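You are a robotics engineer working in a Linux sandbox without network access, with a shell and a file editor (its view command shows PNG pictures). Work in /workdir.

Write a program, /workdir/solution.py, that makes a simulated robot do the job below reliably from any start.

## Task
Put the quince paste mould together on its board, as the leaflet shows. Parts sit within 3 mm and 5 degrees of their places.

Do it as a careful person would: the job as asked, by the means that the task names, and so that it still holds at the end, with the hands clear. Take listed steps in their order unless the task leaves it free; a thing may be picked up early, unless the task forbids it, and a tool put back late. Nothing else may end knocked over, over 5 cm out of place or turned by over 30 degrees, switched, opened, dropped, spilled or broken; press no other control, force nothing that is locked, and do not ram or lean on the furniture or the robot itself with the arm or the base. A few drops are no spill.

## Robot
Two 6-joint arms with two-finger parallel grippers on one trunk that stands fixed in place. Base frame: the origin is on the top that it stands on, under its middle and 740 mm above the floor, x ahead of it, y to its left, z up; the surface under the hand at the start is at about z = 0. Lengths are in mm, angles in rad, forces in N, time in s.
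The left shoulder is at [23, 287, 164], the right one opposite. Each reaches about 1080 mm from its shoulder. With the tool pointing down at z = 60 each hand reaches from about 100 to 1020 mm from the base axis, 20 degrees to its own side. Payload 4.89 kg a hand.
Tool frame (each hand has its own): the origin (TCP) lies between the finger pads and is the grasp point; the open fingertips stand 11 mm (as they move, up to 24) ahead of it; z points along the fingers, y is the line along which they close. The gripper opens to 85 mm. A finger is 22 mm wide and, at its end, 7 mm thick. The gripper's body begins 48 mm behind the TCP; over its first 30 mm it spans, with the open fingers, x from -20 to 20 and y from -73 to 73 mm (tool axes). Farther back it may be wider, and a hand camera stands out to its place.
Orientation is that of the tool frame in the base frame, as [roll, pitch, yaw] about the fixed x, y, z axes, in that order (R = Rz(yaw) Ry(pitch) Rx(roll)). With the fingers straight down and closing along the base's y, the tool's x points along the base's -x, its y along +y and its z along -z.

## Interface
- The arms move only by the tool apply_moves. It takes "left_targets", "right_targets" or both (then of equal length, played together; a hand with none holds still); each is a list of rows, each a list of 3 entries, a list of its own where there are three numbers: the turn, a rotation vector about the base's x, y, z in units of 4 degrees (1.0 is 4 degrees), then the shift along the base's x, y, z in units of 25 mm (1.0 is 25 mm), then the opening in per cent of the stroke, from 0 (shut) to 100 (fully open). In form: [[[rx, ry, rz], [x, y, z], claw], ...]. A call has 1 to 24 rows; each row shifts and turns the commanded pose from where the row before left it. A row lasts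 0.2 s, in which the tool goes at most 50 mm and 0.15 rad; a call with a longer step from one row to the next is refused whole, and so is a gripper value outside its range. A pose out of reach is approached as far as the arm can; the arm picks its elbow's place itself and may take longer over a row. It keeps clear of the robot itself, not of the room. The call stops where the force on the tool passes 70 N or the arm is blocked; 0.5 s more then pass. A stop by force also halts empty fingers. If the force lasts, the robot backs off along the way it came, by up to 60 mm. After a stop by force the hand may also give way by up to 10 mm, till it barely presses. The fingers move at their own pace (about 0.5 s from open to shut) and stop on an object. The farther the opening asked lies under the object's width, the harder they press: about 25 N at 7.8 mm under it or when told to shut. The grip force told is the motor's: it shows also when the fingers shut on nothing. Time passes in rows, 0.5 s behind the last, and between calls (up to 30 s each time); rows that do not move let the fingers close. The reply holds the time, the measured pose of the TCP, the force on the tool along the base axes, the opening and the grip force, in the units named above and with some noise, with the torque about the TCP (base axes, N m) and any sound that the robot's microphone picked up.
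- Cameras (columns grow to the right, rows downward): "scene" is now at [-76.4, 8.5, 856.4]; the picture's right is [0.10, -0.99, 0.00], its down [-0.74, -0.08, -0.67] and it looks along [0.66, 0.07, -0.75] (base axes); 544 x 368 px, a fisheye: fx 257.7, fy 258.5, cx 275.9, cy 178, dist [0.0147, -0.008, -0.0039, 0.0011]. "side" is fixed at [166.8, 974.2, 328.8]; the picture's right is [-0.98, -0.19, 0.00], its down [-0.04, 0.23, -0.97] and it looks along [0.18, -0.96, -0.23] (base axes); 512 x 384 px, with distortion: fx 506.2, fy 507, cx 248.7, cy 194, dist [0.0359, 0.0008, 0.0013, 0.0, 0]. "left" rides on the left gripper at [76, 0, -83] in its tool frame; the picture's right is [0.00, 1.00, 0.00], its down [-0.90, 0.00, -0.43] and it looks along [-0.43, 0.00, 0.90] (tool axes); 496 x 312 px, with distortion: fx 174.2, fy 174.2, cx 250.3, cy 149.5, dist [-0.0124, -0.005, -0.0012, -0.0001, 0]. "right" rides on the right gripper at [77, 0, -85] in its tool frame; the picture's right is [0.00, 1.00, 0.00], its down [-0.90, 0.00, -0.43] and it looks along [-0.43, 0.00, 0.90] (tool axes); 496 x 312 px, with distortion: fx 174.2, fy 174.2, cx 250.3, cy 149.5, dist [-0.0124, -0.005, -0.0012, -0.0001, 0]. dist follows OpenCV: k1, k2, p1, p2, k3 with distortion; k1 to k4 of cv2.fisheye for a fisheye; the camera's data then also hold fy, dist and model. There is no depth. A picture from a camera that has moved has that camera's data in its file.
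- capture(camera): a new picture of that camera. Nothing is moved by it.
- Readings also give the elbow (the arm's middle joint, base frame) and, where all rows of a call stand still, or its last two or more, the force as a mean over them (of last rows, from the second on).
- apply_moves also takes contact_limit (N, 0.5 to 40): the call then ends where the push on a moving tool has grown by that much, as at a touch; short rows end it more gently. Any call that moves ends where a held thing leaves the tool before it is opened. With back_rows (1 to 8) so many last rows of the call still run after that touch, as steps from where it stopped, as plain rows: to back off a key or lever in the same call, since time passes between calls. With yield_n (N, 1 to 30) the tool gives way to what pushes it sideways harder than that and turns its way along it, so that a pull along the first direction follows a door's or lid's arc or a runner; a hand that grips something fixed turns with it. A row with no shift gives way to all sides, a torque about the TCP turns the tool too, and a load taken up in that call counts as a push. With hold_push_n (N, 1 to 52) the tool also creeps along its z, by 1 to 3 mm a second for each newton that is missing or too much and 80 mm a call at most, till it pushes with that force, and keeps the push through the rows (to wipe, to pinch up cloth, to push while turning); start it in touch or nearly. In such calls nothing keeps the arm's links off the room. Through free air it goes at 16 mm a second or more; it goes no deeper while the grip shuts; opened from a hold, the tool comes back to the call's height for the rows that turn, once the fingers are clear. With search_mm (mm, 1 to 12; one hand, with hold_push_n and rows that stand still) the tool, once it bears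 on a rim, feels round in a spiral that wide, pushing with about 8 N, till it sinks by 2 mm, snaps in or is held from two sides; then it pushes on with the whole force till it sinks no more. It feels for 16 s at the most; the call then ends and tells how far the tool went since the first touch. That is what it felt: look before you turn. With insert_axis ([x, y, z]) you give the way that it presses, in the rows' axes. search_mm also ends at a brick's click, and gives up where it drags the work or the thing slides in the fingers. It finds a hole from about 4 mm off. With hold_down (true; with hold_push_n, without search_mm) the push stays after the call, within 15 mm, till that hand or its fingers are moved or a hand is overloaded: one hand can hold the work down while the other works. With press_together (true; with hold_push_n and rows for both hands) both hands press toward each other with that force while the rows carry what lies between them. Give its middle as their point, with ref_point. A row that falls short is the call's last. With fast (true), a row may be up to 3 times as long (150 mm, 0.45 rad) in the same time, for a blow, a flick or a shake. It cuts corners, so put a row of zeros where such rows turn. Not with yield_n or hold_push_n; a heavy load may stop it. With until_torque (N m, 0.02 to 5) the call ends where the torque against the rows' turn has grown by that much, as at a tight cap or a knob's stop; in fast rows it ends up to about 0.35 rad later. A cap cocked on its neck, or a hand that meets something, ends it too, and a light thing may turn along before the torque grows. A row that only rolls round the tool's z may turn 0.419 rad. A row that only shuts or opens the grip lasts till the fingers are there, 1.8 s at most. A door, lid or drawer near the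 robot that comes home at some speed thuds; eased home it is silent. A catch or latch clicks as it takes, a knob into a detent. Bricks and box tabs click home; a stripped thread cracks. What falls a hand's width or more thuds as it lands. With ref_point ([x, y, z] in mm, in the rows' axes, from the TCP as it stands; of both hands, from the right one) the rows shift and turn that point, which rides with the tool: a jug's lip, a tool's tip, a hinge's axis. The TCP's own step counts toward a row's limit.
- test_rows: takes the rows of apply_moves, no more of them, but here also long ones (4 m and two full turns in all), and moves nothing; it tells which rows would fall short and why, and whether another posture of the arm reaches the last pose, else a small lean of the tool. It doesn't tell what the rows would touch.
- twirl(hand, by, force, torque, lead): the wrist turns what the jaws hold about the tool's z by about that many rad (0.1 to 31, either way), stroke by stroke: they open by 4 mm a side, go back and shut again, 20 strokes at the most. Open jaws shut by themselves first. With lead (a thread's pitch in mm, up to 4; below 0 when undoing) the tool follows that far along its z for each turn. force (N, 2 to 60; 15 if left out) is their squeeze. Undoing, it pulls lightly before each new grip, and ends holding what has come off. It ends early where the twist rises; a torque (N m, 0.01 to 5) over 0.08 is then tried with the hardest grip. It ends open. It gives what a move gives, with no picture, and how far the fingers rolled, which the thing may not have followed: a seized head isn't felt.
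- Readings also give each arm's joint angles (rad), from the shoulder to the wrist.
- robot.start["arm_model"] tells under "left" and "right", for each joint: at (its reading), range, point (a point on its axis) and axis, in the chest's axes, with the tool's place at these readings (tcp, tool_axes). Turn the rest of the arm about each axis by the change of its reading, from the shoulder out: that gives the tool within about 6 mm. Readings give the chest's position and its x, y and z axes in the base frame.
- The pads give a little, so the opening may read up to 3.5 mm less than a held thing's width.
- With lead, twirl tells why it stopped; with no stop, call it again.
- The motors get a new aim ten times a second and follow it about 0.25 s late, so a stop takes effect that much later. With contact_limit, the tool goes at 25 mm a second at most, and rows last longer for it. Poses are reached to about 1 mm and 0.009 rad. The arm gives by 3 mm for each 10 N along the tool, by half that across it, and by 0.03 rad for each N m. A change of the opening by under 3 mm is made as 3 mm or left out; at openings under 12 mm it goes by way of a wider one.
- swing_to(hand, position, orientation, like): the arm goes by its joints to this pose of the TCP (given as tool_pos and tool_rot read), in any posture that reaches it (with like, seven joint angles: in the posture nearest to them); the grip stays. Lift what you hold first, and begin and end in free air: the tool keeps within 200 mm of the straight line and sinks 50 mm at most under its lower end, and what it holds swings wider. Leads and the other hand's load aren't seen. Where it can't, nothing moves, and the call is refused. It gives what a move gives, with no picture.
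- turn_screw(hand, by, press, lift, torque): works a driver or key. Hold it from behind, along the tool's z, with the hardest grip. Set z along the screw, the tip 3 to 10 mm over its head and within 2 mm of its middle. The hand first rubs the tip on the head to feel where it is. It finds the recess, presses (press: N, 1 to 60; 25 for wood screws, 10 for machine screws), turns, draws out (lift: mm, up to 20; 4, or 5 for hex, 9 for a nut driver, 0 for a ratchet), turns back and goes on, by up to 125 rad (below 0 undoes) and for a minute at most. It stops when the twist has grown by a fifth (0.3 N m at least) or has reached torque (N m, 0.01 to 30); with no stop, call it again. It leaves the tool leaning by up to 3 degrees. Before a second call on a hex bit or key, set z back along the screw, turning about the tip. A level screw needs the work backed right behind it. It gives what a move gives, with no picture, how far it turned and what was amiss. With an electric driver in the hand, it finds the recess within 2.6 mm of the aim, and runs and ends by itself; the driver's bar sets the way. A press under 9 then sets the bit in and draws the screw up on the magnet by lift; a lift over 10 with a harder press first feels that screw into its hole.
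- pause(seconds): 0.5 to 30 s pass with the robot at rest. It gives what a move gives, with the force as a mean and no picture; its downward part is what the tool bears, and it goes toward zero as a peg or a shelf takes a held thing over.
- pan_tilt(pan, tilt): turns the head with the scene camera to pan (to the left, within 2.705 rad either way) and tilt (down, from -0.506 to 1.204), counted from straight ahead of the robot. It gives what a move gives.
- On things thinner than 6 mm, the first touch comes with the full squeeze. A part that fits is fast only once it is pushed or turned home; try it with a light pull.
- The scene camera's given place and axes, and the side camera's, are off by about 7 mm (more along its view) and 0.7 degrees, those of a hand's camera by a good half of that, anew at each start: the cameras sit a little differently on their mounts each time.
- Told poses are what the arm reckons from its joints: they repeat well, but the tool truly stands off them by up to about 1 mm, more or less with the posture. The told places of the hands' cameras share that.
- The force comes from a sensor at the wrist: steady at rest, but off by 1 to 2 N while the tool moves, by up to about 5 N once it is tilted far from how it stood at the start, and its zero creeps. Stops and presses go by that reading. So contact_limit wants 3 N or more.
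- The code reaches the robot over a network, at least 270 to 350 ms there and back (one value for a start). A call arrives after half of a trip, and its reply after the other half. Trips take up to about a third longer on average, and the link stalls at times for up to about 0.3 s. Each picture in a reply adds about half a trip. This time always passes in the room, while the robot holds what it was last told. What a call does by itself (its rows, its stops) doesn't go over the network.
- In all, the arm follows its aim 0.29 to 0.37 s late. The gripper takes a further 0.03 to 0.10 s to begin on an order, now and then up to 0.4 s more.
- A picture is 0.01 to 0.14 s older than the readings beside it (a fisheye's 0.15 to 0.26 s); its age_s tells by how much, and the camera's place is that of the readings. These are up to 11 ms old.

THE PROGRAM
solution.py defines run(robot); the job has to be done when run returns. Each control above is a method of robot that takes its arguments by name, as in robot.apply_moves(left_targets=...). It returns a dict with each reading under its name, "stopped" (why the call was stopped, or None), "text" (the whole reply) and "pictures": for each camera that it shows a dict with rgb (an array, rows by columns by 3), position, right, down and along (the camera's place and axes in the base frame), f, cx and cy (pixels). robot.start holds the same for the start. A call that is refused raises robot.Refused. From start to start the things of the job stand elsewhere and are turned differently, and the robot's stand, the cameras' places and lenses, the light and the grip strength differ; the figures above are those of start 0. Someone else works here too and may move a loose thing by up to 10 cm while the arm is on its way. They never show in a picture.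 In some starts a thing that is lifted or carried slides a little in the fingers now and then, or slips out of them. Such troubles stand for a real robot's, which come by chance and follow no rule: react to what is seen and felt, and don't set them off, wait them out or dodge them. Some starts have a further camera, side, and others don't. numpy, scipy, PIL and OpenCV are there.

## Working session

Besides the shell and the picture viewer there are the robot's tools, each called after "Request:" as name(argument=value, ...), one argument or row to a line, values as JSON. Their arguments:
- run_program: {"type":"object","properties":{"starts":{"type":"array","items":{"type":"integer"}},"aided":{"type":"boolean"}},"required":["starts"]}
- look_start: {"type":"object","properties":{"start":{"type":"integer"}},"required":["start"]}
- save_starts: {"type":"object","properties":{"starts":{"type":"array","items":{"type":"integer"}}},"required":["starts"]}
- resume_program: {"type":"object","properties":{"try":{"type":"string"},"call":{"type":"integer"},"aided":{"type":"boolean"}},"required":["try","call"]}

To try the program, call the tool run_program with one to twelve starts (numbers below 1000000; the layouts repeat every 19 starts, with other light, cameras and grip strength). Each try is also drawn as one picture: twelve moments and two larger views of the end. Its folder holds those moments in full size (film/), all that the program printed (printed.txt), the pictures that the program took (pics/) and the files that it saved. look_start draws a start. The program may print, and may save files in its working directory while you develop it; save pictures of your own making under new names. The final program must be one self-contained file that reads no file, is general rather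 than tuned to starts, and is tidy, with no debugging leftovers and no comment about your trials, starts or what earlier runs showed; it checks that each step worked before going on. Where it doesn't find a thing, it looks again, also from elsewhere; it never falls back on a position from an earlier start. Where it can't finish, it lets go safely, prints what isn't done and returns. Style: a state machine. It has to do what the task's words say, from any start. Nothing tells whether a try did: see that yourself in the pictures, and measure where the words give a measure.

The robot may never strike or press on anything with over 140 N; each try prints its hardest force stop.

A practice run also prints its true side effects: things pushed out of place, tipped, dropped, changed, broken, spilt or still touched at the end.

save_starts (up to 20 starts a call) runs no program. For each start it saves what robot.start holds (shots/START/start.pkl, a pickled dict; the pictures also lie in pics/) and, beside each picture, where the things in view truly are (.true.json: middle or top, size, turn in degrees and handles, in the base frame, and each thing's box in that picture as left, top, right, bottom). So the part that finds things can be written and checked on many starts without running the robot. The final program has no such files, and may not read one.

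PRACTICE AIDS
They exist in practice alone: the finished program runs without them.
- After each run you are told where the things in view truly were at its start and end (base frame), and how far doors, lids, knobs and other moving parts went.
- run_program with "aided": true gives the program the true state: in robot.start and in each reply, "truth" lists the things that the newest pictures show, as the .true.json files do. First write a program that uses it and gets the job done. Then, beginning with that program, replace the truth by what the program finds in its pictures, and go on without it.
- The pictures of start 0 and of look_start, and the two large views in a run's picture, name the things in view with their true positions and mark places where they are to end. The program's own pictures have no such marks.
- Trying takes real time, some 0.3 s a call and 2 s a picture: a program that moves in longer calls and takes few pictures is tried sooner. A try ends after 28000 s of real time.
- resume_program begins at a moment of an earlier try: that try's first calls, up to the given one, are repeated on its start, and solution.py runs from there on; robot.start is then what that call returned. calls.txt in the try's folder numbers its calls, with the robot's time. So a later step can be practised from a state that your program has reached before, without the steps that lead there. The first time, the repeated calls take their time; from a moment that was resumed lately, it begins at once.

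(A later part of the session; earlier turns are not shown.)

```bash
cd /workdir/dev; cat m0_head.py m1*.py m2*.py
```

```text
"""Puts the quince paste mould together: two sides, three walls, two tie bars and the lid.

The head camera finds the things; the hand cameras measure them by fitting their shapes to the
pictures. A state machine takes the parts to the board one by one and checks each in its place.
Lengths are in mm, angles in rad, forces in N; poses are 4 x 4 matrices in the base frame.
"""
import contextlib
import enum
import functools
import itertools
from dataclasses import dataclass
from typing import NamedTuple

import cv2
import numpy as np
from scipy.spatial import cKDTree
from scipy.spatial.transform import Rotation


class Hitch(Exception):
    """A step did not go as planned."""


class NoWay(Hitch):
    """A hand cannot get to where it is wanted; nothing has moved."""


class Stuck(Hitch):
    """The part does not come up."""


class Slipped(Hitch):
    """The part has left the fingers."""


# ---------------------------------------------------------------- geometry

def wrap(angle):
    return (angle + np.pi) % (2 * np.pi) - np.pi


def turn(vector):
    return Rotation.from_rotvec(vector).as_matrix()


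def turn_of(matrix):
    return Rotation.from_matrix(matrix).as_rotvec()


def frame(position=(0, 0, 0), rotation=None):
    pose = np.eye(4)
    pose[:3, 3] = position
    if rotation is not None:
        pose[:3, :3] = rotation
    return pose


def upright(x, y, z, yaw):
    return frame((x, y, z), turn([0, 0, yaw]))


def yaw_of(pose):
    return np.arctan2(pose[1, 0], pose[0, 0])


def apply(pose, points):
    return points @ pose[:3, :3].T + pose[:3, 3]


def raised(pose, by):
    return frame((0, 0, by)) @ pose


def at_height(pose, z):
    return raised(pose, z - pose[2, 3])


def gap_between(a, b):
    """Distance and angle from one pose to another."""
    return (np.linalg.norm(a[:3, 3] - b[:3, 3]),
            np.linalg.norm(turn_of(a[:3, :3].T @ b[:3, :3])))


inverse = np.linalg.inv
HALF_TURN = upright(0, 0, 0, np.pi)
FINGERS_DOWN = frame(rotation=np.diag([-1.0, 1.0, -1.0]))


# ---------------------------------------------------------------- the kit

TABLE, PALE, RED, DARK, PAPER, OTHER = range(6)


def block(material, x, y, z, rounding=1.0):
    """A box as a row: low corner, high corner, rounding of the edges along x, y and z, material.
    A single number stands for a span centred on zero."""
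    spans = [(-span / 2, span / 2) if np.isscalar(span) else span for span in (x, y, z)]
    return np.r_[np.min(spans, axis=1), np.max(spans, axis=1), np.ones(3) * rounding, material]


def pair(middle, width):
    return [(sign * middle - width / 2, sign * middle + width / 2) for sign in (1, -1)]


class Shape:
    """A union of rounded boxes, with sample points on its edges and cells on its faces."""

    def __init__(self, boxes):
        self.boxes = np.array(boxes)
        self.low, self.high = self.boxes[:, :3], self.boxes[:, 3:6]
        self.middle = (self.low.min(0) + self.high.max(0)) / 2
        self.size = self.high.max(0) - self.low.min(0)
        self.corners = self.middle + self.size * list(itertools.product((-0.5, 0.5), repeat=3))
        self.edges = self.sample_edges()
        self.cells, self.normals, self.areas, self.materials = self.sample_faces()
        self.centres = self.cells.mean(1)

    def distance(self, points):
        beyond = np.maximum(self.low - points[..., None, :], points[..., None, :] - self.high)
        return (np.linalg.norm(np.maximum(beyond, 0), axis=-1) + np.minimum(beyond.max(-1), 0)).min(-1)

    def sample_edges(self):
        """Rows of: point, direction, the normals of both faces, rounding, length, material."""
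        axes, rows = np.eye(3), []
        for box, k, i, j in itertools.product(self.boxes, range(3), (1, -1), (1, -1)):
            middle, half = (box[:3] + box[3:6]) / 2, (box[3:6] - box[:3]) / 2
            along, a, b = axes[k], i * axes[k - 2], j * axes[k - 1]
            spacing = np.clip(half[k] / 4, 1.5, 6)
            count = int((2 * half[k] - 1.5) / spacing)
            steps = (np.arange(count) - (count - 1) / 2) * spacing
            points = middle + (a + b) * half + steps[:, None] * along
            free = np.min([self.distance(points + 0.2 * way) for way in (a + b, a - b, b - a)], axis=0) > 0
            rows += [[*point, *along, *a, *b, box[6 + k], spacing, box[9]] for point in points[free]]
        return np.array(rows)

    def sample_faces(self, count=260):
        """The cells' corners, normals, areas and materials."""
        axes, rows = np.eye(3), []
        spacing = np.sqrt(2 * self.size @ np.roll(self.size, 1) / count)
        for box, k, sign in itertools.product(self.boxes, range(3), (1, -1)):
            middle, size, normal = (box[:3] + box[3:6]) / 2, box[3:6] - box[:3], sign * axes[k]
            counts = np.where(axes[k], 1, np.maximum(np.round(size / spacing), 1)).astype(int)
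            grid = np.array(list(itertools.product(*[(np.arange(n) + 0.5) / n - 0.5 for n in counts])))
            points = middle + (grid + normal / 2) * size
            a, b = axes[[k - 1, k - 2]] * size / counts / 2
            rows += [(point + [a + b, a - b, -a - b, b - a], normal, 4 * a.sum() * b.sum(), int(box[9]))
                     for point in points[self.distance(points + 0.2 * normal) > 0]]
        return map(np.array, zip(*rows))

    def blocks(self, points, eye):
        """Which of the points the shape hides from the eye."""
        ray = eye - points
        ray = np.where(np.abs(ray) < 1e-9, 1e-9, ray)[:, None]
        a, b = (self.low - points[:, None]) / ray, (self.high - points[:, None]) / ray
        enter, leave = np.minimum(a, b).max(-1), np.maximum(a, b).min(-1)
        return ((enter < leave) & (leave > 0) & (enter < 1)).any(-1)


# Each origin lies under the middle, x runs along the length, z is up. A side's grooves face -y.
BOXES = dict(
    board=[block(PALE, 300, 136, (0, 20), 6), block(PALE, 260.5, 67.6, (20, 28), 0.3),
           *[block(PALE, 260.5, y, (20, 34), (2.8, 0, 0)) for y in pair(55.75, 16.2)],
           *[block(PALE, x, 128, (20, 34), (0, 2.8, 0)) for x in pair(137.95, 15.4)]],
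    side=[block(RED, 260, 12, (0, 8), 0), block(RED, 209.4, (-1.1, 6), (8, 70), (0, 1.2, 0)),
          *[block(RED, x, (-6, -1.1), (8, 70), (0, 2.7, 0.6)) for x in pair(40, 71.4) + pair(94.5, 20.4)],
          *[block(RED, x, 12, (8, 58), 0) for x in pair(112, 14.6)],
          *[block(RED, x, 12, (8, 70), (0, 1.2, 0)) for x in pair(124.65, 10.7)]],
    wall=[block(PALE, 80, 8, (0, 61), (2.2, 2.2, 1))],
    bar=[block(DARK, 127.6, 13.8, (12, 42), 0.6),
         *[block(DARK, x, 13.8, (0, 12), 0.6) for x in [69] + pair(55.9, 15.8)]],
    lid=[block(PALE, 175.8, 94.8, (6, 14), 0.4), block(RED, 56, 16, (14, 38), 1.5),
         *[block(PALE, x, 69, (0, 6)) for x in pair(40, 69)]],
    long_rack=[block(PALE, 200, 104, (0, 12)),
               *[block(PALE, 200, y, (12, 26)) for y in [50] + pair(45.5, 13)]],
    short_rack=[block(PALE, 70, 140, (0, 12)),
                *[block(PALE, 70, y, (12, 26)) for y in pair(25, 40) + pair(62.5, 15)]],
    leaflet=[block(PAPER, 420, 4, (0, 297))])
LEAFLET_LEAN = frame((0, 0, 4), turn([np.radians(-30), 0, 0]))
LEAFLET_PROP = 150


class Seat(NamedTuple):
    """Where a part stands in a rack or in the mould."""
    kind: str
    x: float
    y: float
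    z: float
    quarter_turns: int = 0

    @property
    def pose(self):
        return upright(self.x, self.y, self.z, self.quarter_turns * np.pi / 2)


RACK_SEATS = dict(long_rack=(Seat('side', 0, 32, 12), Seat('side', 0, -32, 12, 2)),
                  short_rack=tuple(Seat('wall', 0, y, 12) for y in (-50, 0, 50)))
STEPS = (Seat('side', 0, 41.5, 20), Seat('side', 0, -41.5, 20, 2),
         *[Seat('wall', x, 0, 28, 1) for x in (0, 80, -80)],
         *[Seat('bar', x, 0, 66, 1) for x in (112, -112)],
         Seat('lid', 0, 0, 84))
SEATS = dict(RACK_SEATS, board=STEPS)
PARTS = {seat.kind for seat in STEPS}
WALL_ON_FLOOR = [frame((x, 30.5, 32), turn([np.pi / 2, 0, 0])) for x in range(-90, 91, 6)]


@functools.lru_cache(maxsize=None)
def shape_of(kind, load=()):
    boxes = list(BOXES[kind])
    for seat in load:
        for box in BOXES[seat.kind]:
            ends = apply(seat.pose, box[:6].reshape(2, 3))
            boxes.append(block(box[9], *ends.T, np.abs(seat.pose[:3, :3]) @ box[6:9]))
    return Shape(boxes)


@dataclass(eq=False)
class Thing:
    """Something on the table, with the seats in it that are taken."""
    kind: str
    pose: np.ndarray
    load: tuple = ()

    @property
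    def shape(self):
        return shape_of(self.kind, self.load)

    @property
    def middle(self):
        return apply(self.pose, self.shape.middle)

    def distance(self, points):
        """How far the points are from the thing; exact only near it."""
        local = apply(inverse(self.pose), points)
        if self.kind == 'leaflet':
            local[..., 1] -= np.clip(local[..., 1], 0, LEAFLET_PROP)
        distance = (np.abs(local - self.shape.middle) - self.shape.size / 2).max(-1)
        near = distance < 25
        distance[near] = self.shape.distance(local[near])
        return distance


def clearance(points, things):
    """How far the points are from the table and the things."""
    return np.min([points[..., 2]] + [thing.distance(points) for thing in things], axis=0)
```

```bash
cd /workdir/dev; cat m3_vision.py
```

```text
# ---------------------------------------------------------------- seeing

def finger_tips(opening):
    """How far the fingertips stand ahead of the TCP."""
    return np.sqrt(57.15 ** 2 - (opening / 2 - 5.1) ** 2) - 32.7


def nudged(pose, step):
    """A pose shifted and turned by six numbers in its own axes."""
    return pose @ frame(step[:3], turn(step[3:]))


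# For each material: mean, spread and correlations of log(R/G), log(B/G) and log(G) over the table's.
COLOURS = [((0.015, -0.010, 0.00), (0.052, 0.044, 0.22), (-0.48, 0.10, -0.36)),
           ((0.541, -0.726, -0.11), (0.074, 0.082, 0.44), (-0.69, -0.64, 0.44)),
           ((0.773, -0.632, -0.56), (0.087, 0.106, 0.42), (-0.68, -0.52, 0.45)),
           ((0.600, -0.404, -0.97), (0.080, 0.087, 0.40), (-0.70, -0.10, -0.29)),
           ((0.294, -0.345, 0.53), (0.040, 0.040, 0.25), (-0.10, 0.00, -0.08))]


def match_materials(rgb, usable):
    """How well each pixel fits each material, from 0 to 1."""
    logs = np.log(cv2.GaussianBlur(rgb, (0, 0), 0.7) + 6)
    blue = usable & (logs[..., 2] > np.maximum(logs[..., 0] + 0.25, logs[..., 1])) & (rgb[..., 2] > 44)
    if blue.sum() < 200:
        raise Hitch('the picture shows no table')
    features = (logs - np.median(logs[blue], axis=0)) @ [[1, 0, 0], [-1, -1, 1], [0, 1, 0]]
    glare = (rgb[..., 0] > 245) & (rgb[..., 1] > 205) & (features[..., 1] < -0.5)
    features[glare] = COLOURS[PALE][0]
    densities = []
    for mean, spread, (a, b, c) in COLOURS:
        covariance = np.array([[1, a, b], [a, 1, c], [b, c, 1]]) * np.outer(spread, spread)
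        distance = ((features - mean) @ inverse(covariance) * (features - mean)).sum(-1)
        densities.append(np.exp(-distance / 2) / np.sqrt(np.linalg.det(covariance)))
    chances = np.dstack(densities + [np.full(usable.shape, 0.5)])
    chances /= chances.sum(-1, keepdims=True)
    chances[..., [RED, DARK]] += 0.5 * chances[..., [DARK, RED]]
    return chances.astype(np.float32)


class View:
    """A picture with its camera."""

    def __init__(self, picture, mount=np.eye(4), tool=None, opening=None):
        self.rgb = picture['rgb'].astype(np.float32)
        self.lens = {key: picture.get(key) for key in ('f', 'fy', 'cx', 'cy', 'dist', 'model')}
        axes = np.array([picture['right'], picture['down'], picture['along']]).T
        self.told = frame(picture['position'], Rotation.from_matrix(axes).as_matrix())
        self.pose = self.told @ mount
        self.open = np.pad(np.ones(np.array(self.rgb.shape[:2]) - 6, np.uint8), 3)
        if tool is not None:
            self.mask_hand(tool, opening)
        self.matches = match_materials(self.rgb, self.open > 0)

    @property
    def eye(self):
        return self.pose[:3, 3]

    def project(self, points, pose=None):
        pose = self.pose if pose is None else pose
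        local = (points - pose[:3, 3]) @ pose[:3, :3]
        depth = np.maximum(local[..., 2], 1.0)
        x, y = local[..., 0] / depth, local[..., 1] / depth
        lens, r2 = self.lens, x * x + y * y
        if lens['model'] == 'fisheye':
            radius = np.sqrt(r2) + 1e-9
            angle = np.arctan(radius)
            scale = angle * np.polyval([*lens['dist'][::-1], 1], angle ** 2) / radius
            x, y = x * scale, y * scale
        else:
            k1, k2, p1, p2, k3 = lens['dist']
            scale = np.polyval([k3, k2, k1, 1], np.minimum(r2, 3.5))
            x, y = (x * scale + 2 * p1 * x * y + p2 * (r2 + 2 * x * x),
                    y * scale + 2 * p2 * x * y + p1 * (r2 + 2 * y * y))
        return np.stack([lens['f'] * x + lens['cx'], lens['fy'] * y + lens['cy']], -1) - 0.5

    def paint(self, canvas, corners, value, margin=0):
        """Fills the outline of a convex body."""
        outline = cv2.convexHull(np.clip(self.project(corners) * 8, -1e5, 1e5).astype(np.int32))
        cv2.fillConvexPoly(canvas, outline, value, shift=3)
        if margin:
            cv2.polylines(canvas, [outline], True, value, 2 * margin, shift=3)

    def mask_hand(self, tool, opening):
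        half, tips = opening / 2, finger_tips(opening)
        pieces = [(11, [(half, tips), (half + 7, tips), (half + 13, tips - 7), (half + 13, tips - 40), (half, tips - 40)]),
                  (19, [(half + 2, tips - 41), (half + 13, tips - 41), (18, -72), (5, -72)]),
                  (14, [(half + 8, tips - 42), (half + 33, tips - 46), (72, tips - 85), (30, -72)]),
                  (12, [(0, -49), (28, -49), (42, -75), (0, -75)])]
        for (depth, outline), sign in itertools.product(pieces, (1, -1)):
            corners = np.array([(x, sign * y, z) for y, z in outline for x in (-depth, depth)])
            self.paint(self.open, apply(tool, corners), 0, margin=3)

    @staticmethod
    def sample(image, pixels, method=cv2.INTER_LINEAR):
        flat = pixels.reshape(len(pixels), -1, 2).astype(np.float32)
        return cv2.remap(image, flat, None, method).reshape(pixels.shape[:-1] + image.shape[2:])

    def shows(self, points, things):
        """Which of the points are in the picture, hidden neither by the hand nor by the things."""
        shown = self.sample(self.open, self.project(points), cv2.INTER_NEAREST) > 0
        for thing in things:
            into = inverse(thing.pose)
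            shown[shown] = ~thing.shape.blocks(apply(into, points[shown]), apply(into, self.eye))
        return shown

    def render(self, things, table=None):
        """What material each pixel should show, and how far away."""
        cells = np.vstack([apply(thing.pose, thing.shape.cells) for thing in things] + [np.empty((0, 4, 3))])
        materials = np.concatenate([thing.shape.materials for thing in things] + [[TABLE, OTHER]])
        depths = np.linalg.norm(cells.mean(1) - self.eye, axis=1)
        outlines = np.clip(self.project(cells) * 8, -1e5, 1e5).astype(np.int32)
        index = np.full(self.open.shape, -1, np.int32)
        if table is not None:
            self.paint(index, table[self.faces(table)], -2)
        order = np.argsort(-depths)
        for cell in order[self.faces(cells[order]).all(1)]:
            cv2.fillConvexPoly(index, outlines[cell], int(cell), shift=3)
        return materials[index], np.r_[depths, np.inf, np.inf][index]

    def faces(self, points):
        return (points - self.eye) @ self.pose[:3, 2] > 15

    def matches_of(self, materials):
        return np.take_along_axis(self.matches, materials[..., None], -1)[..., 0]

    def outline(self, thing, others):
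        """The thing's visible edges: points in its own frame, normals in the picture, weights, materials."""
        edges = thing.shape.edges
        corner, along, a, b, rounding = np.split(edges[:, :13], (3, 6, 9, 12), axis=1)
        ray = apply(inverse(thing.pose), self.eye) - corner
        across = np.cross(along, ray)
        across /= np.linalg.norm(across, axis=1, keepdims=True)
        facing = np.stack([(a * ray).sum(1), (b * ray).sum(1)]) / np.linalg.norm(ray, axis=1)
        rim = (facing.max(0) > 0) & (facing.min(0) < 0.02)
        crease = facing.min(0) > 0.2
        across *= np.sign((across * (a + b)).sum(1, keepdims=True))
        points = corner + rounding * (np.where(rim[:, None], across, (a + b) / np.sqrt(2)) - a - b)
        ahead = self.project(apply(thing.pose, points + along)) - self.project(apply(thing.pose, points))
        out = self.project(apply(thing.pose, points + across)) - self.project(apply(thing.pose, points))
        normals = ahead[:, ::-1] * (1, -1)
        stretch = np.linalg.norm(ahead, axis=1) + 1e-9
        normals *= (np.sign((normals * out).sum(1)) / stretch)[:, None]
        weights = np.minimum(stretch * edges[:, 13] / 3, 1) * np.where(rim, 1, 0.1)
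        keep = (rim | crease) & self.shows(apply(thing.pose, corner + 0.3 * (a + b)), [thing, *others])
        return points[keep], normals[keep], weights[keep], edges[keep, 14].astype(int)

    def find_edges(self, pixels, normals, reach):
        """The nearest strong edge along each normal: its offset in pixels and its strength."""
        offsets = np.arange(-reach - 1.5, reach + 1.6, 0.5)
        tangents = normals[:, ::-1] * (1, -1)
        grid = (pixels[:, None, None] + offsets[:, None, None] * normals[:, None, None]
                + np.array([-1.5, 0, 1.5])[:, None] * tangents[:, None, None])
        profile = self.sample(self.rgb, grid, cv2.INTER_CUBIC).mean(2)
        slope = np.linalg.norm(profile[:, 3:] - profile[:, :-3], axis=-1)
        places = offsets[:-3] + 0.75
        left, middle, right = slope[:, :-2], slope[:, 1:-1], slope[:, 2:]
        merit = middle * ((middle >= left) & (middle > right)) * np.exp(-(places[1:-1] / reach) ** 2)
        rows, best = np.arange(len(pixels)), merit.argmax(1)
        left, middle, right = left[rows, best], middle[rows, best], right[rows, best]
        offset = places[1:-1][best] + 0.25 * (right - left) / np.maximum(2 * middle - left - right, 1e-6)
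        brightness = np.linalg.norm(profile[rows, best + 2], axis=-1) + 30
        return offset, np.where(merit[rows, best] > 0, middle / brightness, 0)

    def find_borders(self, pixels, normals, reach, materials, things):
        """The same for edges that should have another material beyond them: coarser, but surer."""
        offsets, rows = np.arange(-reach - 2, reach + 2.1), np.arange(len(pixels))
        grid = pixels[:, None] + offsets[:, None] * normals[:, None]
        beyond = self.sample(self.render(things)[0].astype(np.uint8), pixels + 2 * normals, cv2.INTER_NEAREST)
        profile = self.sample(self.matches, grid)[rows, :, materials] - 0.35
        sums = np.cumsum(profile * self.sample(self.open, grid, cv2.INTER_NEAREST), axis=1)
        best = sums.argmax(1)
        step = sums[rows, best] - np.maximum(sums[rows, np.maximum(best - 3, 0)], sums[:, -1])
        return offsets[best] + 0.5, step / 3 * (beyond != materials)


# How many pixels away an edge is looked for, round by round.
NEAR = (4, 3, 2, 1.5)
FAR = (14, 9, 6, 3, 2, 1.5)


def align(thing, views, others, spread, reaches, pivot=None, mount_spread=(0,) * 6):
    """Moves a thing, and with mount_spread the camera on its mount, till its edges lie on those
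    in the pictures. Spreads tell how far the pose may be off along and about the pivot's axes."""
    pivot = frame(thing.middle) if pivot is None else pivot
    spread = np.concatenate([spread, mount_spread])
    free = np.flatnonzero(spread)
    start, cameras = inverse(pivot) @ thing.pose, [view.pose for view in views]
    state = np.zeros(12)

    def pixels_of(view, camera, points, state):
        return view.project(apply(nudged(pivot, state[:6]) @ start, points), nudged(camera, state[6:]))

    for reach in reaches:
        slopes, offsets, strengths = [], [], []
        for view, camera in zip(views, cameras):
            points, normals, weights, materials = view.outline(thing, others)
            if len(points):
                pixels = pixels_of(view, camera, points, state)
                offset, strength = (view.find_edges(pixels, normals, reach) if reach < 5 else
                                    view.find_borders(pixels, normals, reach, materials, [thing, *others]))
                moved = [pixels_of(view, camera, points, state + 1e-3 * spread * (np.arange(12) == k)) for k in free]
                slopes.append(((np.array(moved) - pixels) * normals).sum(-1).T * 1e3)
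                offsets.append(offset)
                strengths.append(np.clip(strength / 0.25, 0, 1) ** 2 * weights)
        if not slopes:
            return
        slopes, offsets, strengths = np.vstack(slopes), np.concatenate(offsets), np.concatenate(strengths)
        step = np.zeros(len(free))
        for scale in (reach, reach / 2, reach / 3, reach / 4):
            weights = strengths / (1 + ((offsets - slopes @ step) / scale) ** 2)
            step = np.linalg.solve(slopes.T @ (slopes * weights[:, None]) + np.eye(len(free)),
                                   slopes.T @ (weights * offsets) - state[free] / spread[free])
        state[free] += step * spread[free]
        thing.pose = nudged(pivot, state[:6]) @ start
        for view, camera in zip(views, cameras):
            view.pose = nudged(camera, state[6:])


class Clues:
    """What the known things leave unexplained in a picture."""

    def __init__(self, view, known, table):
        self.view, self.known = view, known
        self.materials, self.depths = view.render(known, table)
        explained = np.zeros(view.open.shape, np.float32)
        for material in np.unique(self.materials):
            region = cv2.dilate((self.materials == material).astype(np.uint8), np.ones((3, 3)))
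            explained = np.maximum(explained, region * (1 if material >= PAPER else view.matches[..., material]))
        self.gains = (view.matches - np.maximum(explained, 0.3)[..., None]) * view.open[..., None]

    def gain_at(self, points, materials):
        """How much better the picture is explained with these materials at these points."""
        view = self.view
        columns, rows = np.moveaxis(view.project(points) + 0.5, -1, 0)
        rows = np.clip(rows, 0, view.open.shape[0] - 1).astype(int)
        columns = np.clip(columns, 0, view.open.shape[1] - 1).astype(int)
        in_front = np.linalg.norm(points - view.eye, axis=-1) < self.depths[rows, columns] + 10
        return self.gains[rows, columns, materials] * (in_front & (points[..., 2] > -3))

    def score(self, shape, poses):
        rotations, shifts = poses[:, :3, :3], poses[:, :3, 3]
        eyes = np.einsum('nij,ni->nj', rotations, self.view.eye - shifts)
        facing = eyes @ shape.normals.T - (shape.centres * shape.normals).sum(1)
        pose, cell = np.nonzero(facing > 0)
        points = np.einsum('nij,nj->ni', rotations[pose], shape.centres[cell]) + shifts[pose]
        sizes = shape.areas[cell] * facing[pose, cell] / np.linalg.norm(points - self.view.eye, axis=1)
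        return np.bincount(pose, sizes * self.gain_at(points, shape.materials[cell]), len(poses))

    def tally(self, thing):
        """Pixels that the thing explains, pixels that it changes, outline found, outline in view."""
        view = self.view
        materials, depths = view.render([thing])
        changed = ((depths < self.depths + 3) & (materials != self.materials) & (self.materials < PAPER)
                   & (view.open > 0))
        gained = (view.matches_of(materials) - view.matches_of(self.materials))[changed].sum()
        points, normals, weights, _ = view.outline(thing, self.known)
        if not len(points):
            return gained, changed.sum(), 0, 0
        offsets, strengths = view.find_edges(view.project(apply(thing.pose, points)), normals, 2)
        hits = np.clip(strengths / 0.05 - 0.5, 0, 1) * np.exp(-(offsets / 1.2) ** 4)
        return gained, changed.sum(), 3 * weights @ hits, 3 * weights.sum()


class Support(NamedTuple):
    """How far colours and edges bear a pose out, each up to 1, and both together in pixels."""
    colours: float
    edges: float
    merit: float
    extent: float

    @property
    def total(self):
        return self.colours + self.edges

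    @property
    def good(self):
        return self.extent > 50 and self.total > 1

    @property
    def sure(self):
        return self.extent > 50 and self.total > 1.55


class Search:
    """Looks for one thing in some pictures, with the other things taken as known."""

    def __init__(self, thing, views, known, table):
        self.thing, self.views, self.known = thing, views, known
        self.clues = [Clues(view, known, table) for view in views]
        self.random = np.random.default_rng(0)

    def fits(self, pose):
        """Whether there is room for the thing at this pose, give or take a few millimetres."""
        shape = self.thing.shape
        gaps = clearance(apply(pose, np.vstack([shape.middle, shape.centres])), self.known)
        return gaps[0] > 1 and (gaps < -3.5).mean() < 0.08

    def support(self):
        if self.thing.kind in PARTS and not self.fits(self.thing.pose):
            return Support(0, 0, -np.inf, np.inf)
        gained, changed, found, length = np.sum([clue.tally(self.thing) for clue in self.clues], axis=0)
        return Support((gained + 20) / (changed + 50), found / (length + 10), gained + 6 * (found - length / 2), length)

    def score(self, poses):
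        return sum(clue.score(self.thing.shape, poses) for clue in self.clues)

    def posed(self, middles, rotations):
        poses = np.tile(np.eye(4), (len(middles), 1, 1))
        poses[:, :3, :3], poses[:, :3, 3] = rotations, middles - rotations @ self.thing.shape.middle
        return poses

    def seeds(self, points, rotation, count=1200):
        """Poses, turned at random about the upright, at those points that look like the thing."""
        promise = sum(np.max([clue.gain_at(points, material) for material in set(self.thing.shape.materials)],
                             axis=0) for clue in self.clues)
        weights = np.maximum(promise, 0) ** 2 + 1e-6
        yaws = self.random.uniform(-np.pi, np.pi, (count, 1))
        return self.posed(self.random.choice(points, count, p=weights / weights.sum()),
                          turn(yaws * (0, 0, 1)) @ rotation)

    def climb(self, poses, spread, budget=500):
        """Improves the best of the poses by random steps that get smaller; returns a few, best first."""
        scores = self.score(poses)
        for scale in np.geomspace(1, 0.08, 10):
            poses = poses[np.argsort(-scores)[:max(int(budget * scale / 6), 4)]]
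            brood = budget // len(poses)
            parents = np.repeat(poses, brood, axis=0)
            steps = self.random.normal(size=(len(parents), 6)) * spread * scale
            steps[::brood] = 0
            middles = parents[:, :3, :3] @ self.thing.shape.middle + parents[:, :3, 3]
            children = self.posed(middles + steps[:, :3], turn(steps[:, 3:]) @ parents[:, :3, :3])
            scores = self.score(children).reshape(-1, brood)
            poses = children[np.arange(len(poses)) * brood + scores.argmax(1)]
            scores = scores.max(1)
        return poses[np.argsort(-scores)]

    def sweep(self, spots):
        """The likeliest pose of the thing, standing as it does, among spots on the table."""
        seeds = self.seeds(spots + (0, 0, self.thing.middle[2]), self.thing.pose[:3, :3])
        return self.climb(seeds, (14, 14, 0, 0, 0, 0.25))[0]

    def settle(self, poses, spread, reaches=NEAR, pivot=None):
        """Aligns the thing from each of the poses and leaves it at the best; returns its support."""
        results = []
        for self.thing.pose in poses:
            align(self.thing, self.views, self.known, spread, reaches, pivot)
            results.append((self.support(), self.thing.pose))
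        support, self.thing.pose = max(results, key=lambda result: result[0].merit)
        return support

    def anywhere_near(self, spots):
        """Finds a part however it lies: on one of its faces on the table, or on other things."""
        shape, poses = self.thing.shape, []
        for rotation in rests_of(self.thing.kind):
            height = np.abs(rotation[2]) @ shape.size / 2
            poses.append(self.climb(self.seeds(spots + (0, 0, height), rotation), (14, 14, 0, 0, 0, 0.25))[0])
        points = np.vstack([spots + (0, 0, z) for z in range(5, 140, 10)])
        for rotation in rests_of(self.thing.kind):
            found = self.climb(self.seeds(points, rotation, 2500), (10, 10, 10, 0.3, 0.3, 0.3), 1000)
            poses += list(found[:2]) + list(filter(self.fits, found[2:]))[:2]
        return poses


def rests_of(kind):
    """Upright, on a face and on an end."""
    rests = [np.eye(3), turn([np.pi / 2, 0, 0]), turn([0, np.pi / 2, 0])]
    return rests[:3 if kind == 'wall' else 2]


def levelled(thing):
    """The pose of a thing that seems to rest flat, set exactly level."""
    up = thing.pose[2, :3]
    axis = np.abs(up).argmax()
    tilt = np.cross(thing.pose[:3, axis] * np.sign(up[axis]), (0, 0, 1))
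    if np.linalg.norm(tilt) > 0.02:
        return thing.pose
    pivot = frame(thing.middle)
    pose = pivot @ frame(rotation=turn(tilt)) @ inverse(pivot) @ thing.pose
    bottom = apply(pose, thing.shape.corners)[:, 2].min()
    return raised(pose, -bottom) if bottom < 3 else pose


def find_table(view):
    """Spots all over the table top."""
    grid = np.mgrid[-400:1100:10.0, -900:900:10.0, 0:1].reshape(3, 150, 180).transpose(1, 2, 0)
    blue = view.sample(view.matches[..., TABLE] * view.open, view.project(grid)) > 0.5
    xs, ys = np.flatnonzero(blue.sum(1) > 30), np.flatnonzero(blue.sum(0) > 30)
    if not len(xs) or not len(ys):
        raise Hitch('the table is not in view')
    return grid[xs[0]:xs[-1] + 1, ys[0]:ys[-1] + 1].reshape(-1, 3)
```

```bash
cd /workdir/dev; cat m4_arm.py m5_plan.py
```

```text
# ---------------------------------------------------------------- the arms

class Link:
    """Calls the robot and keeps its newest readings."""

    def __init__(self, robot):
        self.robot = robot
        self.readings = dict(robot.start)

    def call(self, name, **arguments):
        try:
            reply = getattr(self.robot, name)(**arguments)
        except self.robot.Refused as refusal:
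            raise Hitch(f'{name} was refused: {refusal}') from None
        self.readings.update(reply)
        return reply

    def picture(self, camera):
        return self.call('capture', camera=camera)['pictures'][camera]


class Arm:
    STROKE = 85.0
    MAX_ROWS = 24
    MAX_ROW_TURN = 0.145
    MAX_TWIST = np.radians(160)
    REACH = (175, 900)

    def __init__(self, link, name):
        self.link, self.name = link, name
        self.side = 1 if name == 'left' else -1
        model = link.readings['arm_model'][name]
        self.base = np.array(model['point'][0][:2])
        self.offset = abs((np.array(model['tcp']) - model['point'][0]) @ model['axis'][1])
        self.ready_pose = self.from_polar(0, 220, 520, 0)
        self.park_pose = self.from_polar(-self.side * np.radians(65), 200, 700, 0)
        self.opening = self.STROKE
        self.mount = np.eye(4)
        self.calibrated = False
        self.held_width = None
        self.hold = None

    def reading(self, name):
        return self.link.readings[f'{self.name}_{name}']

    @property
    def pose(self):
        rotation = Rotation.from_euler('xyz', self.reading('tool_rot'))
        return frame(self.reading('tool_pos'), rotation.as_matrix())

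    @property
    def height(self):
        return self.reading('tool_pos')[2]

    @property
    def parked(self):
        return gap_between(self.pose, self.park_pose)[0] < 10

    def view(self):
        picture = self.link.picture(self.name)
        self.check_hold()
        return View(picture, self.mount, self.pose, self.reading('width'))

    def polar(self, pose):
        """A pose as the arm's heading, its reach, the height and the wrist's twist."""
        x, y = pose[:2, 3] - self.base
        distance = max(np.hypot(x, y), self.offset + 1)
        heading = wrap(np.arctan2(y, x) + self.side * np.arcsin(self.offset / distance))
        (xx, xy), (yx, yy) = (pose @ FINGERS_DOWN)[:2, :2]
        return np.array([heading, np.sqrt(distance ** 2 - self.offset ** 2), pose[2, 3],
                         wrap(np.arctan2(yx - xy, xx + yy) - heading)])

    def from_polar(self, heading, reach, z, twist):
        return (upright(*self.base, z, heading) @ upright(reach, -self.side * self.offset, 0, twist)
                @ FINGERS_DOWN)

    def in_range(self, pose):
        _, reach, _, twist = self.polar(pose)
        return self.REACH[0] < reach < self.REACH[1] and abs(twist) < self.MAX_TWIST

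    def arc(self, *corners):
        """Poses past the corners that swing round the arm's base and never wind the wrist up."""
        path = []
        for start, end in zip(corners, corners[1:]):
            a, b = self.polar(start), self.polar(end)
            lean_a = turn_of((inverse(self.from_polar(*a)) @ start)[:3, :3])
            lean_b = turn_of((inverse(self.from_polar(*b)) @ end)[:3, :3])
            heading, reach, z, twist = b - a
            length = np.linalg.norm([heading * (max(a[1], b[1]) + 50), reach, z])
            angle = abs(heading + twist) + np.linalg.norm(lean_b - lean_a)
            count = int(np.ceil(max(length / 36, angle / 0.14) - 1e-3))
            path += [self.from_polar(*(a + (b - a) * share))
                     @ frame(rotation=turn(lean_a + (lean_b - lean_a) * share))
                     for share in np.linspace(0, 1, count + 1)[1:]]
        return path[:-1] + [corners[-1]]

    def row(self, start, end, share=1.0):
        rotation = np.degrees(turn_of(end[:3, :3] @ start[:3, :3].T)) / 4
        shift = (end[:3, 3] - start[:3, 3]) / 25
        return [(rotation * share).tolist(), (shift * share).tolist(), 100 * self.opening / self.STROKE]

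    def check_hold(self, stopped=None):
        if self.held_width is not None and (self.reading('width') < self.held_width - 3
                                            or 'left the tool' in (stopped or '')):
            self.held_width = None
            raise Slipped(f'the {self.name} hand has lost its part')

    def send(self, rows, **options):
        """Plays rows and returns why they were stopped, or None."""
        for first in range(0, len(rows), self.MAX_ROWS):
            targets = {f'{self.name}_targets': rows[first:first + self.MAX_ROWS]}
            stopped = self.link.call('apply_moves', **targets, **options)['stopped']
            self.check_hold(stopped)
            if stopped:
                return stopped
        return None

    def stay(self, rows=1, **options):
        return self.send([self.row(self.pose, self.pose)] * rows, **options)

    def play(self, path, step=45, **options):
        rows = []
        for start, end in zip([self.pose] + path, path):
            distance, angle = gap_between(start, end)
            count = int(np.ceil(max(distance / step, angle / self.MAX_ROW_TURN, 1)))
            rows += [self.row(start, end, 1 / count)] * count
        return self.send(rows, **options)

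    def go(self, path, step=45):
        """Moves through free air and makes sure that the hand has arrived."""
        for way in (path, path[-1:]):
            stopped = self.play(way, step)
            distance, angle = gap_between(self.pose, path[-1])
            if not stopped and distance < 2 and angle < 0.03:
                return
            if stopped or distance > 20 or angle > 0.2:
                break
        raise Hitch(stopped or f'the {self.name} hand fell short')

    def feel(self, goal, force, step=5):
        """Moves slowly to the goal; tells whether something was touched on the way."""
        return self.play([goal], step, contact_limit=force) is not None

    def press_down(self, force, **options):
        self.stay(3, hold_push_n=force, insert_axis=[0, 0, -1], **options)

    def open(self, opening):
        self.held_width = self.hold = None
        self.opening = min(opening, self.STROKE)
        self.stay()

    def shut_on(self, width, excess=2.5):
        self.open(0)
        if not -4 < self.reading('width') - width < excess:
            self.open(width + 14)
            raise Hitch(f'the {self.name} hand has missed its part')
        self.held_width = min(self.reading('width'), width)

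    def reaches(self, path):
        picks = np.unique(np.linspace(0, len(path) - 1, self.MAX_ROWS).round().astype(int))
        poses = [self.pose] + [path[pick] for pick in picks]
        rows = [self.row(a, b) for a, b in zip(poses, poses[1:])]
        try:
            return 'every row is in reach' in self.link.call('test_rows', **{f'{self.name}_targets': rows})['text']
        except Hitch:
            return False


# ---------------------------------------------------------------- keeping clear

def shell(sections, spacing):
    """Points on a body given by its cross-sections: (z, x from, x to, y from, y to)."""
    sections, points = np.array(sections, float), []
    for a, b in zip(sections, sections[1:]):
        for z, x0, x1, y0, y1 in np.linspace(a, b, int(np.abs(b - a).max() / spacing) + 2):
            points += [(x, y, z) for x in np.linspace(x0, x1, int((x1 - x0) / spacing) + 2) for y in (y0, y1)]
            points += [(x, y, z) for y in np.linspace(y0, y1, int((y1 - y0) / spacing) + 2) for x in (x0, x1)]
    return np.array(points)


@functools.lru_cache(maxsize=None)
def hand_shell(opening):
    """Points on the fingers, the gripper, its camera and the wrist, in the tool's frame."""
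    half, tips = opening / 2, finger_tips(opening)
    flare = np.interp(opening, (0, 35, 85), (64, 70, 77))
    pad = shell([(tips, -11, 11, half, half + 7), (tips - 6, -11, 11, half, half + 14),
                 (tips - 39, -11, 11, half, half + 14)], 5)
    links = shell([(tips - 40, -19, 19, half, half + 14), (tips - 45, -19, 19, half, half + 33),
                   (tips - 89, -20, 20, 0, flare), (tips - 101, -20, 20, 0, flare)], 9)
    finger = np.vstack([pad, links])
    return np.vstack([finger, finger * (1, -1, 1),
                      shell([(-80, -58, 102, -24, 24), (-170, -58, 102, -40, 40)], 16),
                      shell([(-170, -45, 45, -45, 45), (-290, -45, 45, -45, 45)], 24)])


def part_shell(kind, hold):
    shape = shape_of(kind)
    return apply(hold, np.vstack([shape.centres, shape.edges[:, :3]]))


def loaded_shell(kind, hold, width):
    return np.vstack([hand_shell(round(width)), part_shell(kind, hold)])


class Room:
    """Tells how far a hand and its load stay from the table, the things and the robot's own body."""
    POST_RADIUS = 60
    BASE_RADIUS, BASE_TOP = 76, 240
    SHOULDER_RADIUS, SHOULDER_OFFSET, SHOULDER_HEIGHT = 80, 138, 164
    MARGINS = ((20, 4), (12, 5), (10, None))  # The clearance wanted, and of how many of the ways.

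    def __init__(self, arm, other, things, other_parks=False):
        self.arm, self.other, self.things = arm, other, things
        self.other_pose, self.other_hand = other.park_pose, None
        if not (other_parks or other.parked):
            self.other_pose = other.pose
            self.other_hand = cKDTree(apply(other.pose, hand_shell(round(other.reading('width')))))

    def gaps(self, path, points):
        """The clearance at each pose of a path."""
        poses = np.array(path)
        cloud = points @ poses[:, :3, :3].transpose(0, 2, 1) + poses[:, None, :3, 3]
        gaps = [thing.distance(cloud) for thing in self.things]
        gaps += [cloud[..., 2] + 2, np.linalg.norm(cloud[..., :2], axis=-1) - self.POST_RADIUS]
        if self.other_hand:
            gaps.append(self.other_hand.query(cloud, distance_upper_bound=25)[0] - 3)
        for arm, tools in ((self.arm, path), (self.other, [self.other_pose])):
            gaps.append(np.maximum(np.linalg.norm(cloud[..., :2] - arm.base, axis=-1) - self.BASE_RADIUS,
                                   cloud[..., 2] - self.BASE_TOP))
            shoulders = [apply(upright(*arm.base, self.SHOULDER_HEIGHT, arm.polar(tool)[0]),
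                               np.array([[0, -arm.side * self.SHOULDER_OFFSET, 0]])) for tool in tools]
            gaps.append(np.linalg.norm(cloud - shoulders, axis=-1) - self.SHOULDER_RADIUS)
        return np.min([gap.min(1) for gap in gaps], axis=0)

    def ways(self, start, goal):
        """Paths from start to goal: the straight one, higher ones, detours and, last, very high ones."""
        arm = self.arm
        yield arm.arc(start, goal)
        a, b = arm.polar(start), arm.polar(goal)
        low = max(a[2], b[2])
        detours = list(itertools.product(((a[0] + b[0]) / 2, a[0], b[0]), (450, 300, 200),
                                         ((a[3], b[3]), (b[3], b[3]), (a[3], a[3]))))
        for levels in ((low, low + 30, low + 60, max(low + 100, 230)), (max(low + 130, 400),)):
            for level in levels:
                yield arm.arc(start, at_height(start, level), at_height(goal, level), goal)
            for level, (heading, reach, twists) in itertools.product(levels, detours):
                detour = [arm.from_polar(heading, reach, level, twist) for twist in twists]
                yield arm.arc(start, raised(start, min(level - a[2], 100)), *detour,
                              raised(goal, min(level - b[2], 100)), goal)

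    def route(self, goal, points, margin=2, lead=()):
        """The lead, then the first way on to the goal that is clear and that the arm can follow."""
        arm = self.arm
        lead = list(lead) or (arm.arc(arm.pose, arm.ready_pose) if arm.parked else [])
        ends = (lead[-1] if lead else arm.pose, goal)
        end_gaps = self.gaps(ends, points)
        if arm.in_range(goal) and end_gaps[1] > margin:
            clear = (path for wanted, count in self.MARGINS for path in itertools.islice(self.ways(*ends), count)
                     if self.is_clear(path, points, wanted, zip(ends, end_gaps)))
            for path in itertools.islice(clear, 8):
                if arm.reaches(lead + path):
                    return lead + path
        raise NoWay(f'the {arm.name} hand has no clear way')

    def is_clear(self, path, points, wanted, ends):
        """Near its ends a path may be as tight as they are."""
        places = np.array(path)[:, :3, 3]
        needed = np.min([gap - 1.5 + np.linalg.norm(places - end[:3, 3], axis=1) / 6 for end, gap in ends],
                        axis=0).clip(max=wanted)
        return all((self.gaps(path, points[::stride]) >= needed).all() for stride in (9, 1))


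# ---------------------------------------------------------------- grips

GRIP_DEPTH = dict(side=34, wall=31, bar=22, lid=20)
LID_HOLDS = [BOXES['lid'][1], block(PALE, (5.5, 74.5), 94.8, (0, 14)), BOXES['lid'][2]]


class Grip(NamedTuple):
    """A way to hold a part: the tool's pose in the part's frame."""
    tool: np.ndarray
    width: float
    depth: float
    from_top: bool
    cost: float

    @property
    def opening(self):
        return min(round(self.width) + 14, 85)

    def backed(self, tool):
        """Where the fingers are clear of the part."""
        return tool @ frame((0, 0, -self.depth - 14))


@functools.lru_cache(maxsize=None)
def grips_on(kind):
    """Grips across each span that fits between the fingers, from all round the part. The lid is
    held by its handle, its edge or a plug."""
    axes, grips = np.eye(3), []
    holds = [Shape([box]) for box in LID_HOLDS] if kind == 'lid' else [shape_of(kind)]
    for shape, across, entry, way, flip in itertools.product(holds, range(3), range(3), (1, -1), (1, -1)):
        from_top = shape is holds[0] and (across, entry, way) == (1, 2, -1)
        width = shape.size[across]
        if across == entry or width > 81:
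            continue
        along = 3 - across - entry
        y, z = flip * axes[across], way * axes[entry]
        full = min(GRIP_DEPTH[kind], shape.size[entry] - 2.2)
        depths = (full, 0.6 * full) if full > 15 else (full + 12, full)
        for slide, pitch, shallow in itertools.product(
                (0, 12, -12, 25, -25, 50, -50, 75, -75), (0, 20, -20, 40, -40), (0, 1)):
            if abs(slide) > shape.size[along] / 2 - 12:
                continue
            depth = max(full, depths[shallow])
            reach = depths[shallow] - 11 * abs(np.sin(np.radians(pitch)))
            tips = shape.middle + slide * axes[along] + z * (reach - shape.size[entry] / 2)
            tool = (frame(tips, np.c_[np.cross(y, z), y, z]) @ frame(rotation=turn([0, np.radians(pitch), 0]))
                    @ frame((0, 0, -finger_tips(width))))
            cost = abs(slide) / 20 + abs(pitch) / 10 + 2 * shallow + (width > 75) * 3
            grips.append(Grip(tool, width, depth / np.cos(np.radians(pitch)), from_top, cost))
    return sorted(grips, key=lambda grip: grip.cost)


def hands_fit(first, second):
    """Whether a second hand, at 60 to 125 degrees to the first, can take the part from it."""
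    if not -0.57 < first.tool[:3, 2] @ second.tool[:3, 2] <= 0.501:
        return False
    holding = cKDTree(apply(first.tool, np.vstack([hand_shell(round(first.width)), hand_shell(first.opening)])))
    taking = apply(second.tool, hand_shell(second.opening))
    return holding.query(taking, distance_upper_bound=10)[0].min() > 8


def symmetries(kind):
    """The turns about its middle that leave a part looking the same."""
    return box_turns(kind)[:dict(side=1, wall=4).get(kind, 2)]


def box_turns(kind):
    middle = frame(shape_of(kind).middle)
    return [middle @ np.diag([*signs, 1]) @ inverse(middle)
            for signs in ((1, 1, 1), (-1, -1, 1), (1, -1, -1), (-1, 1, -1))]
```

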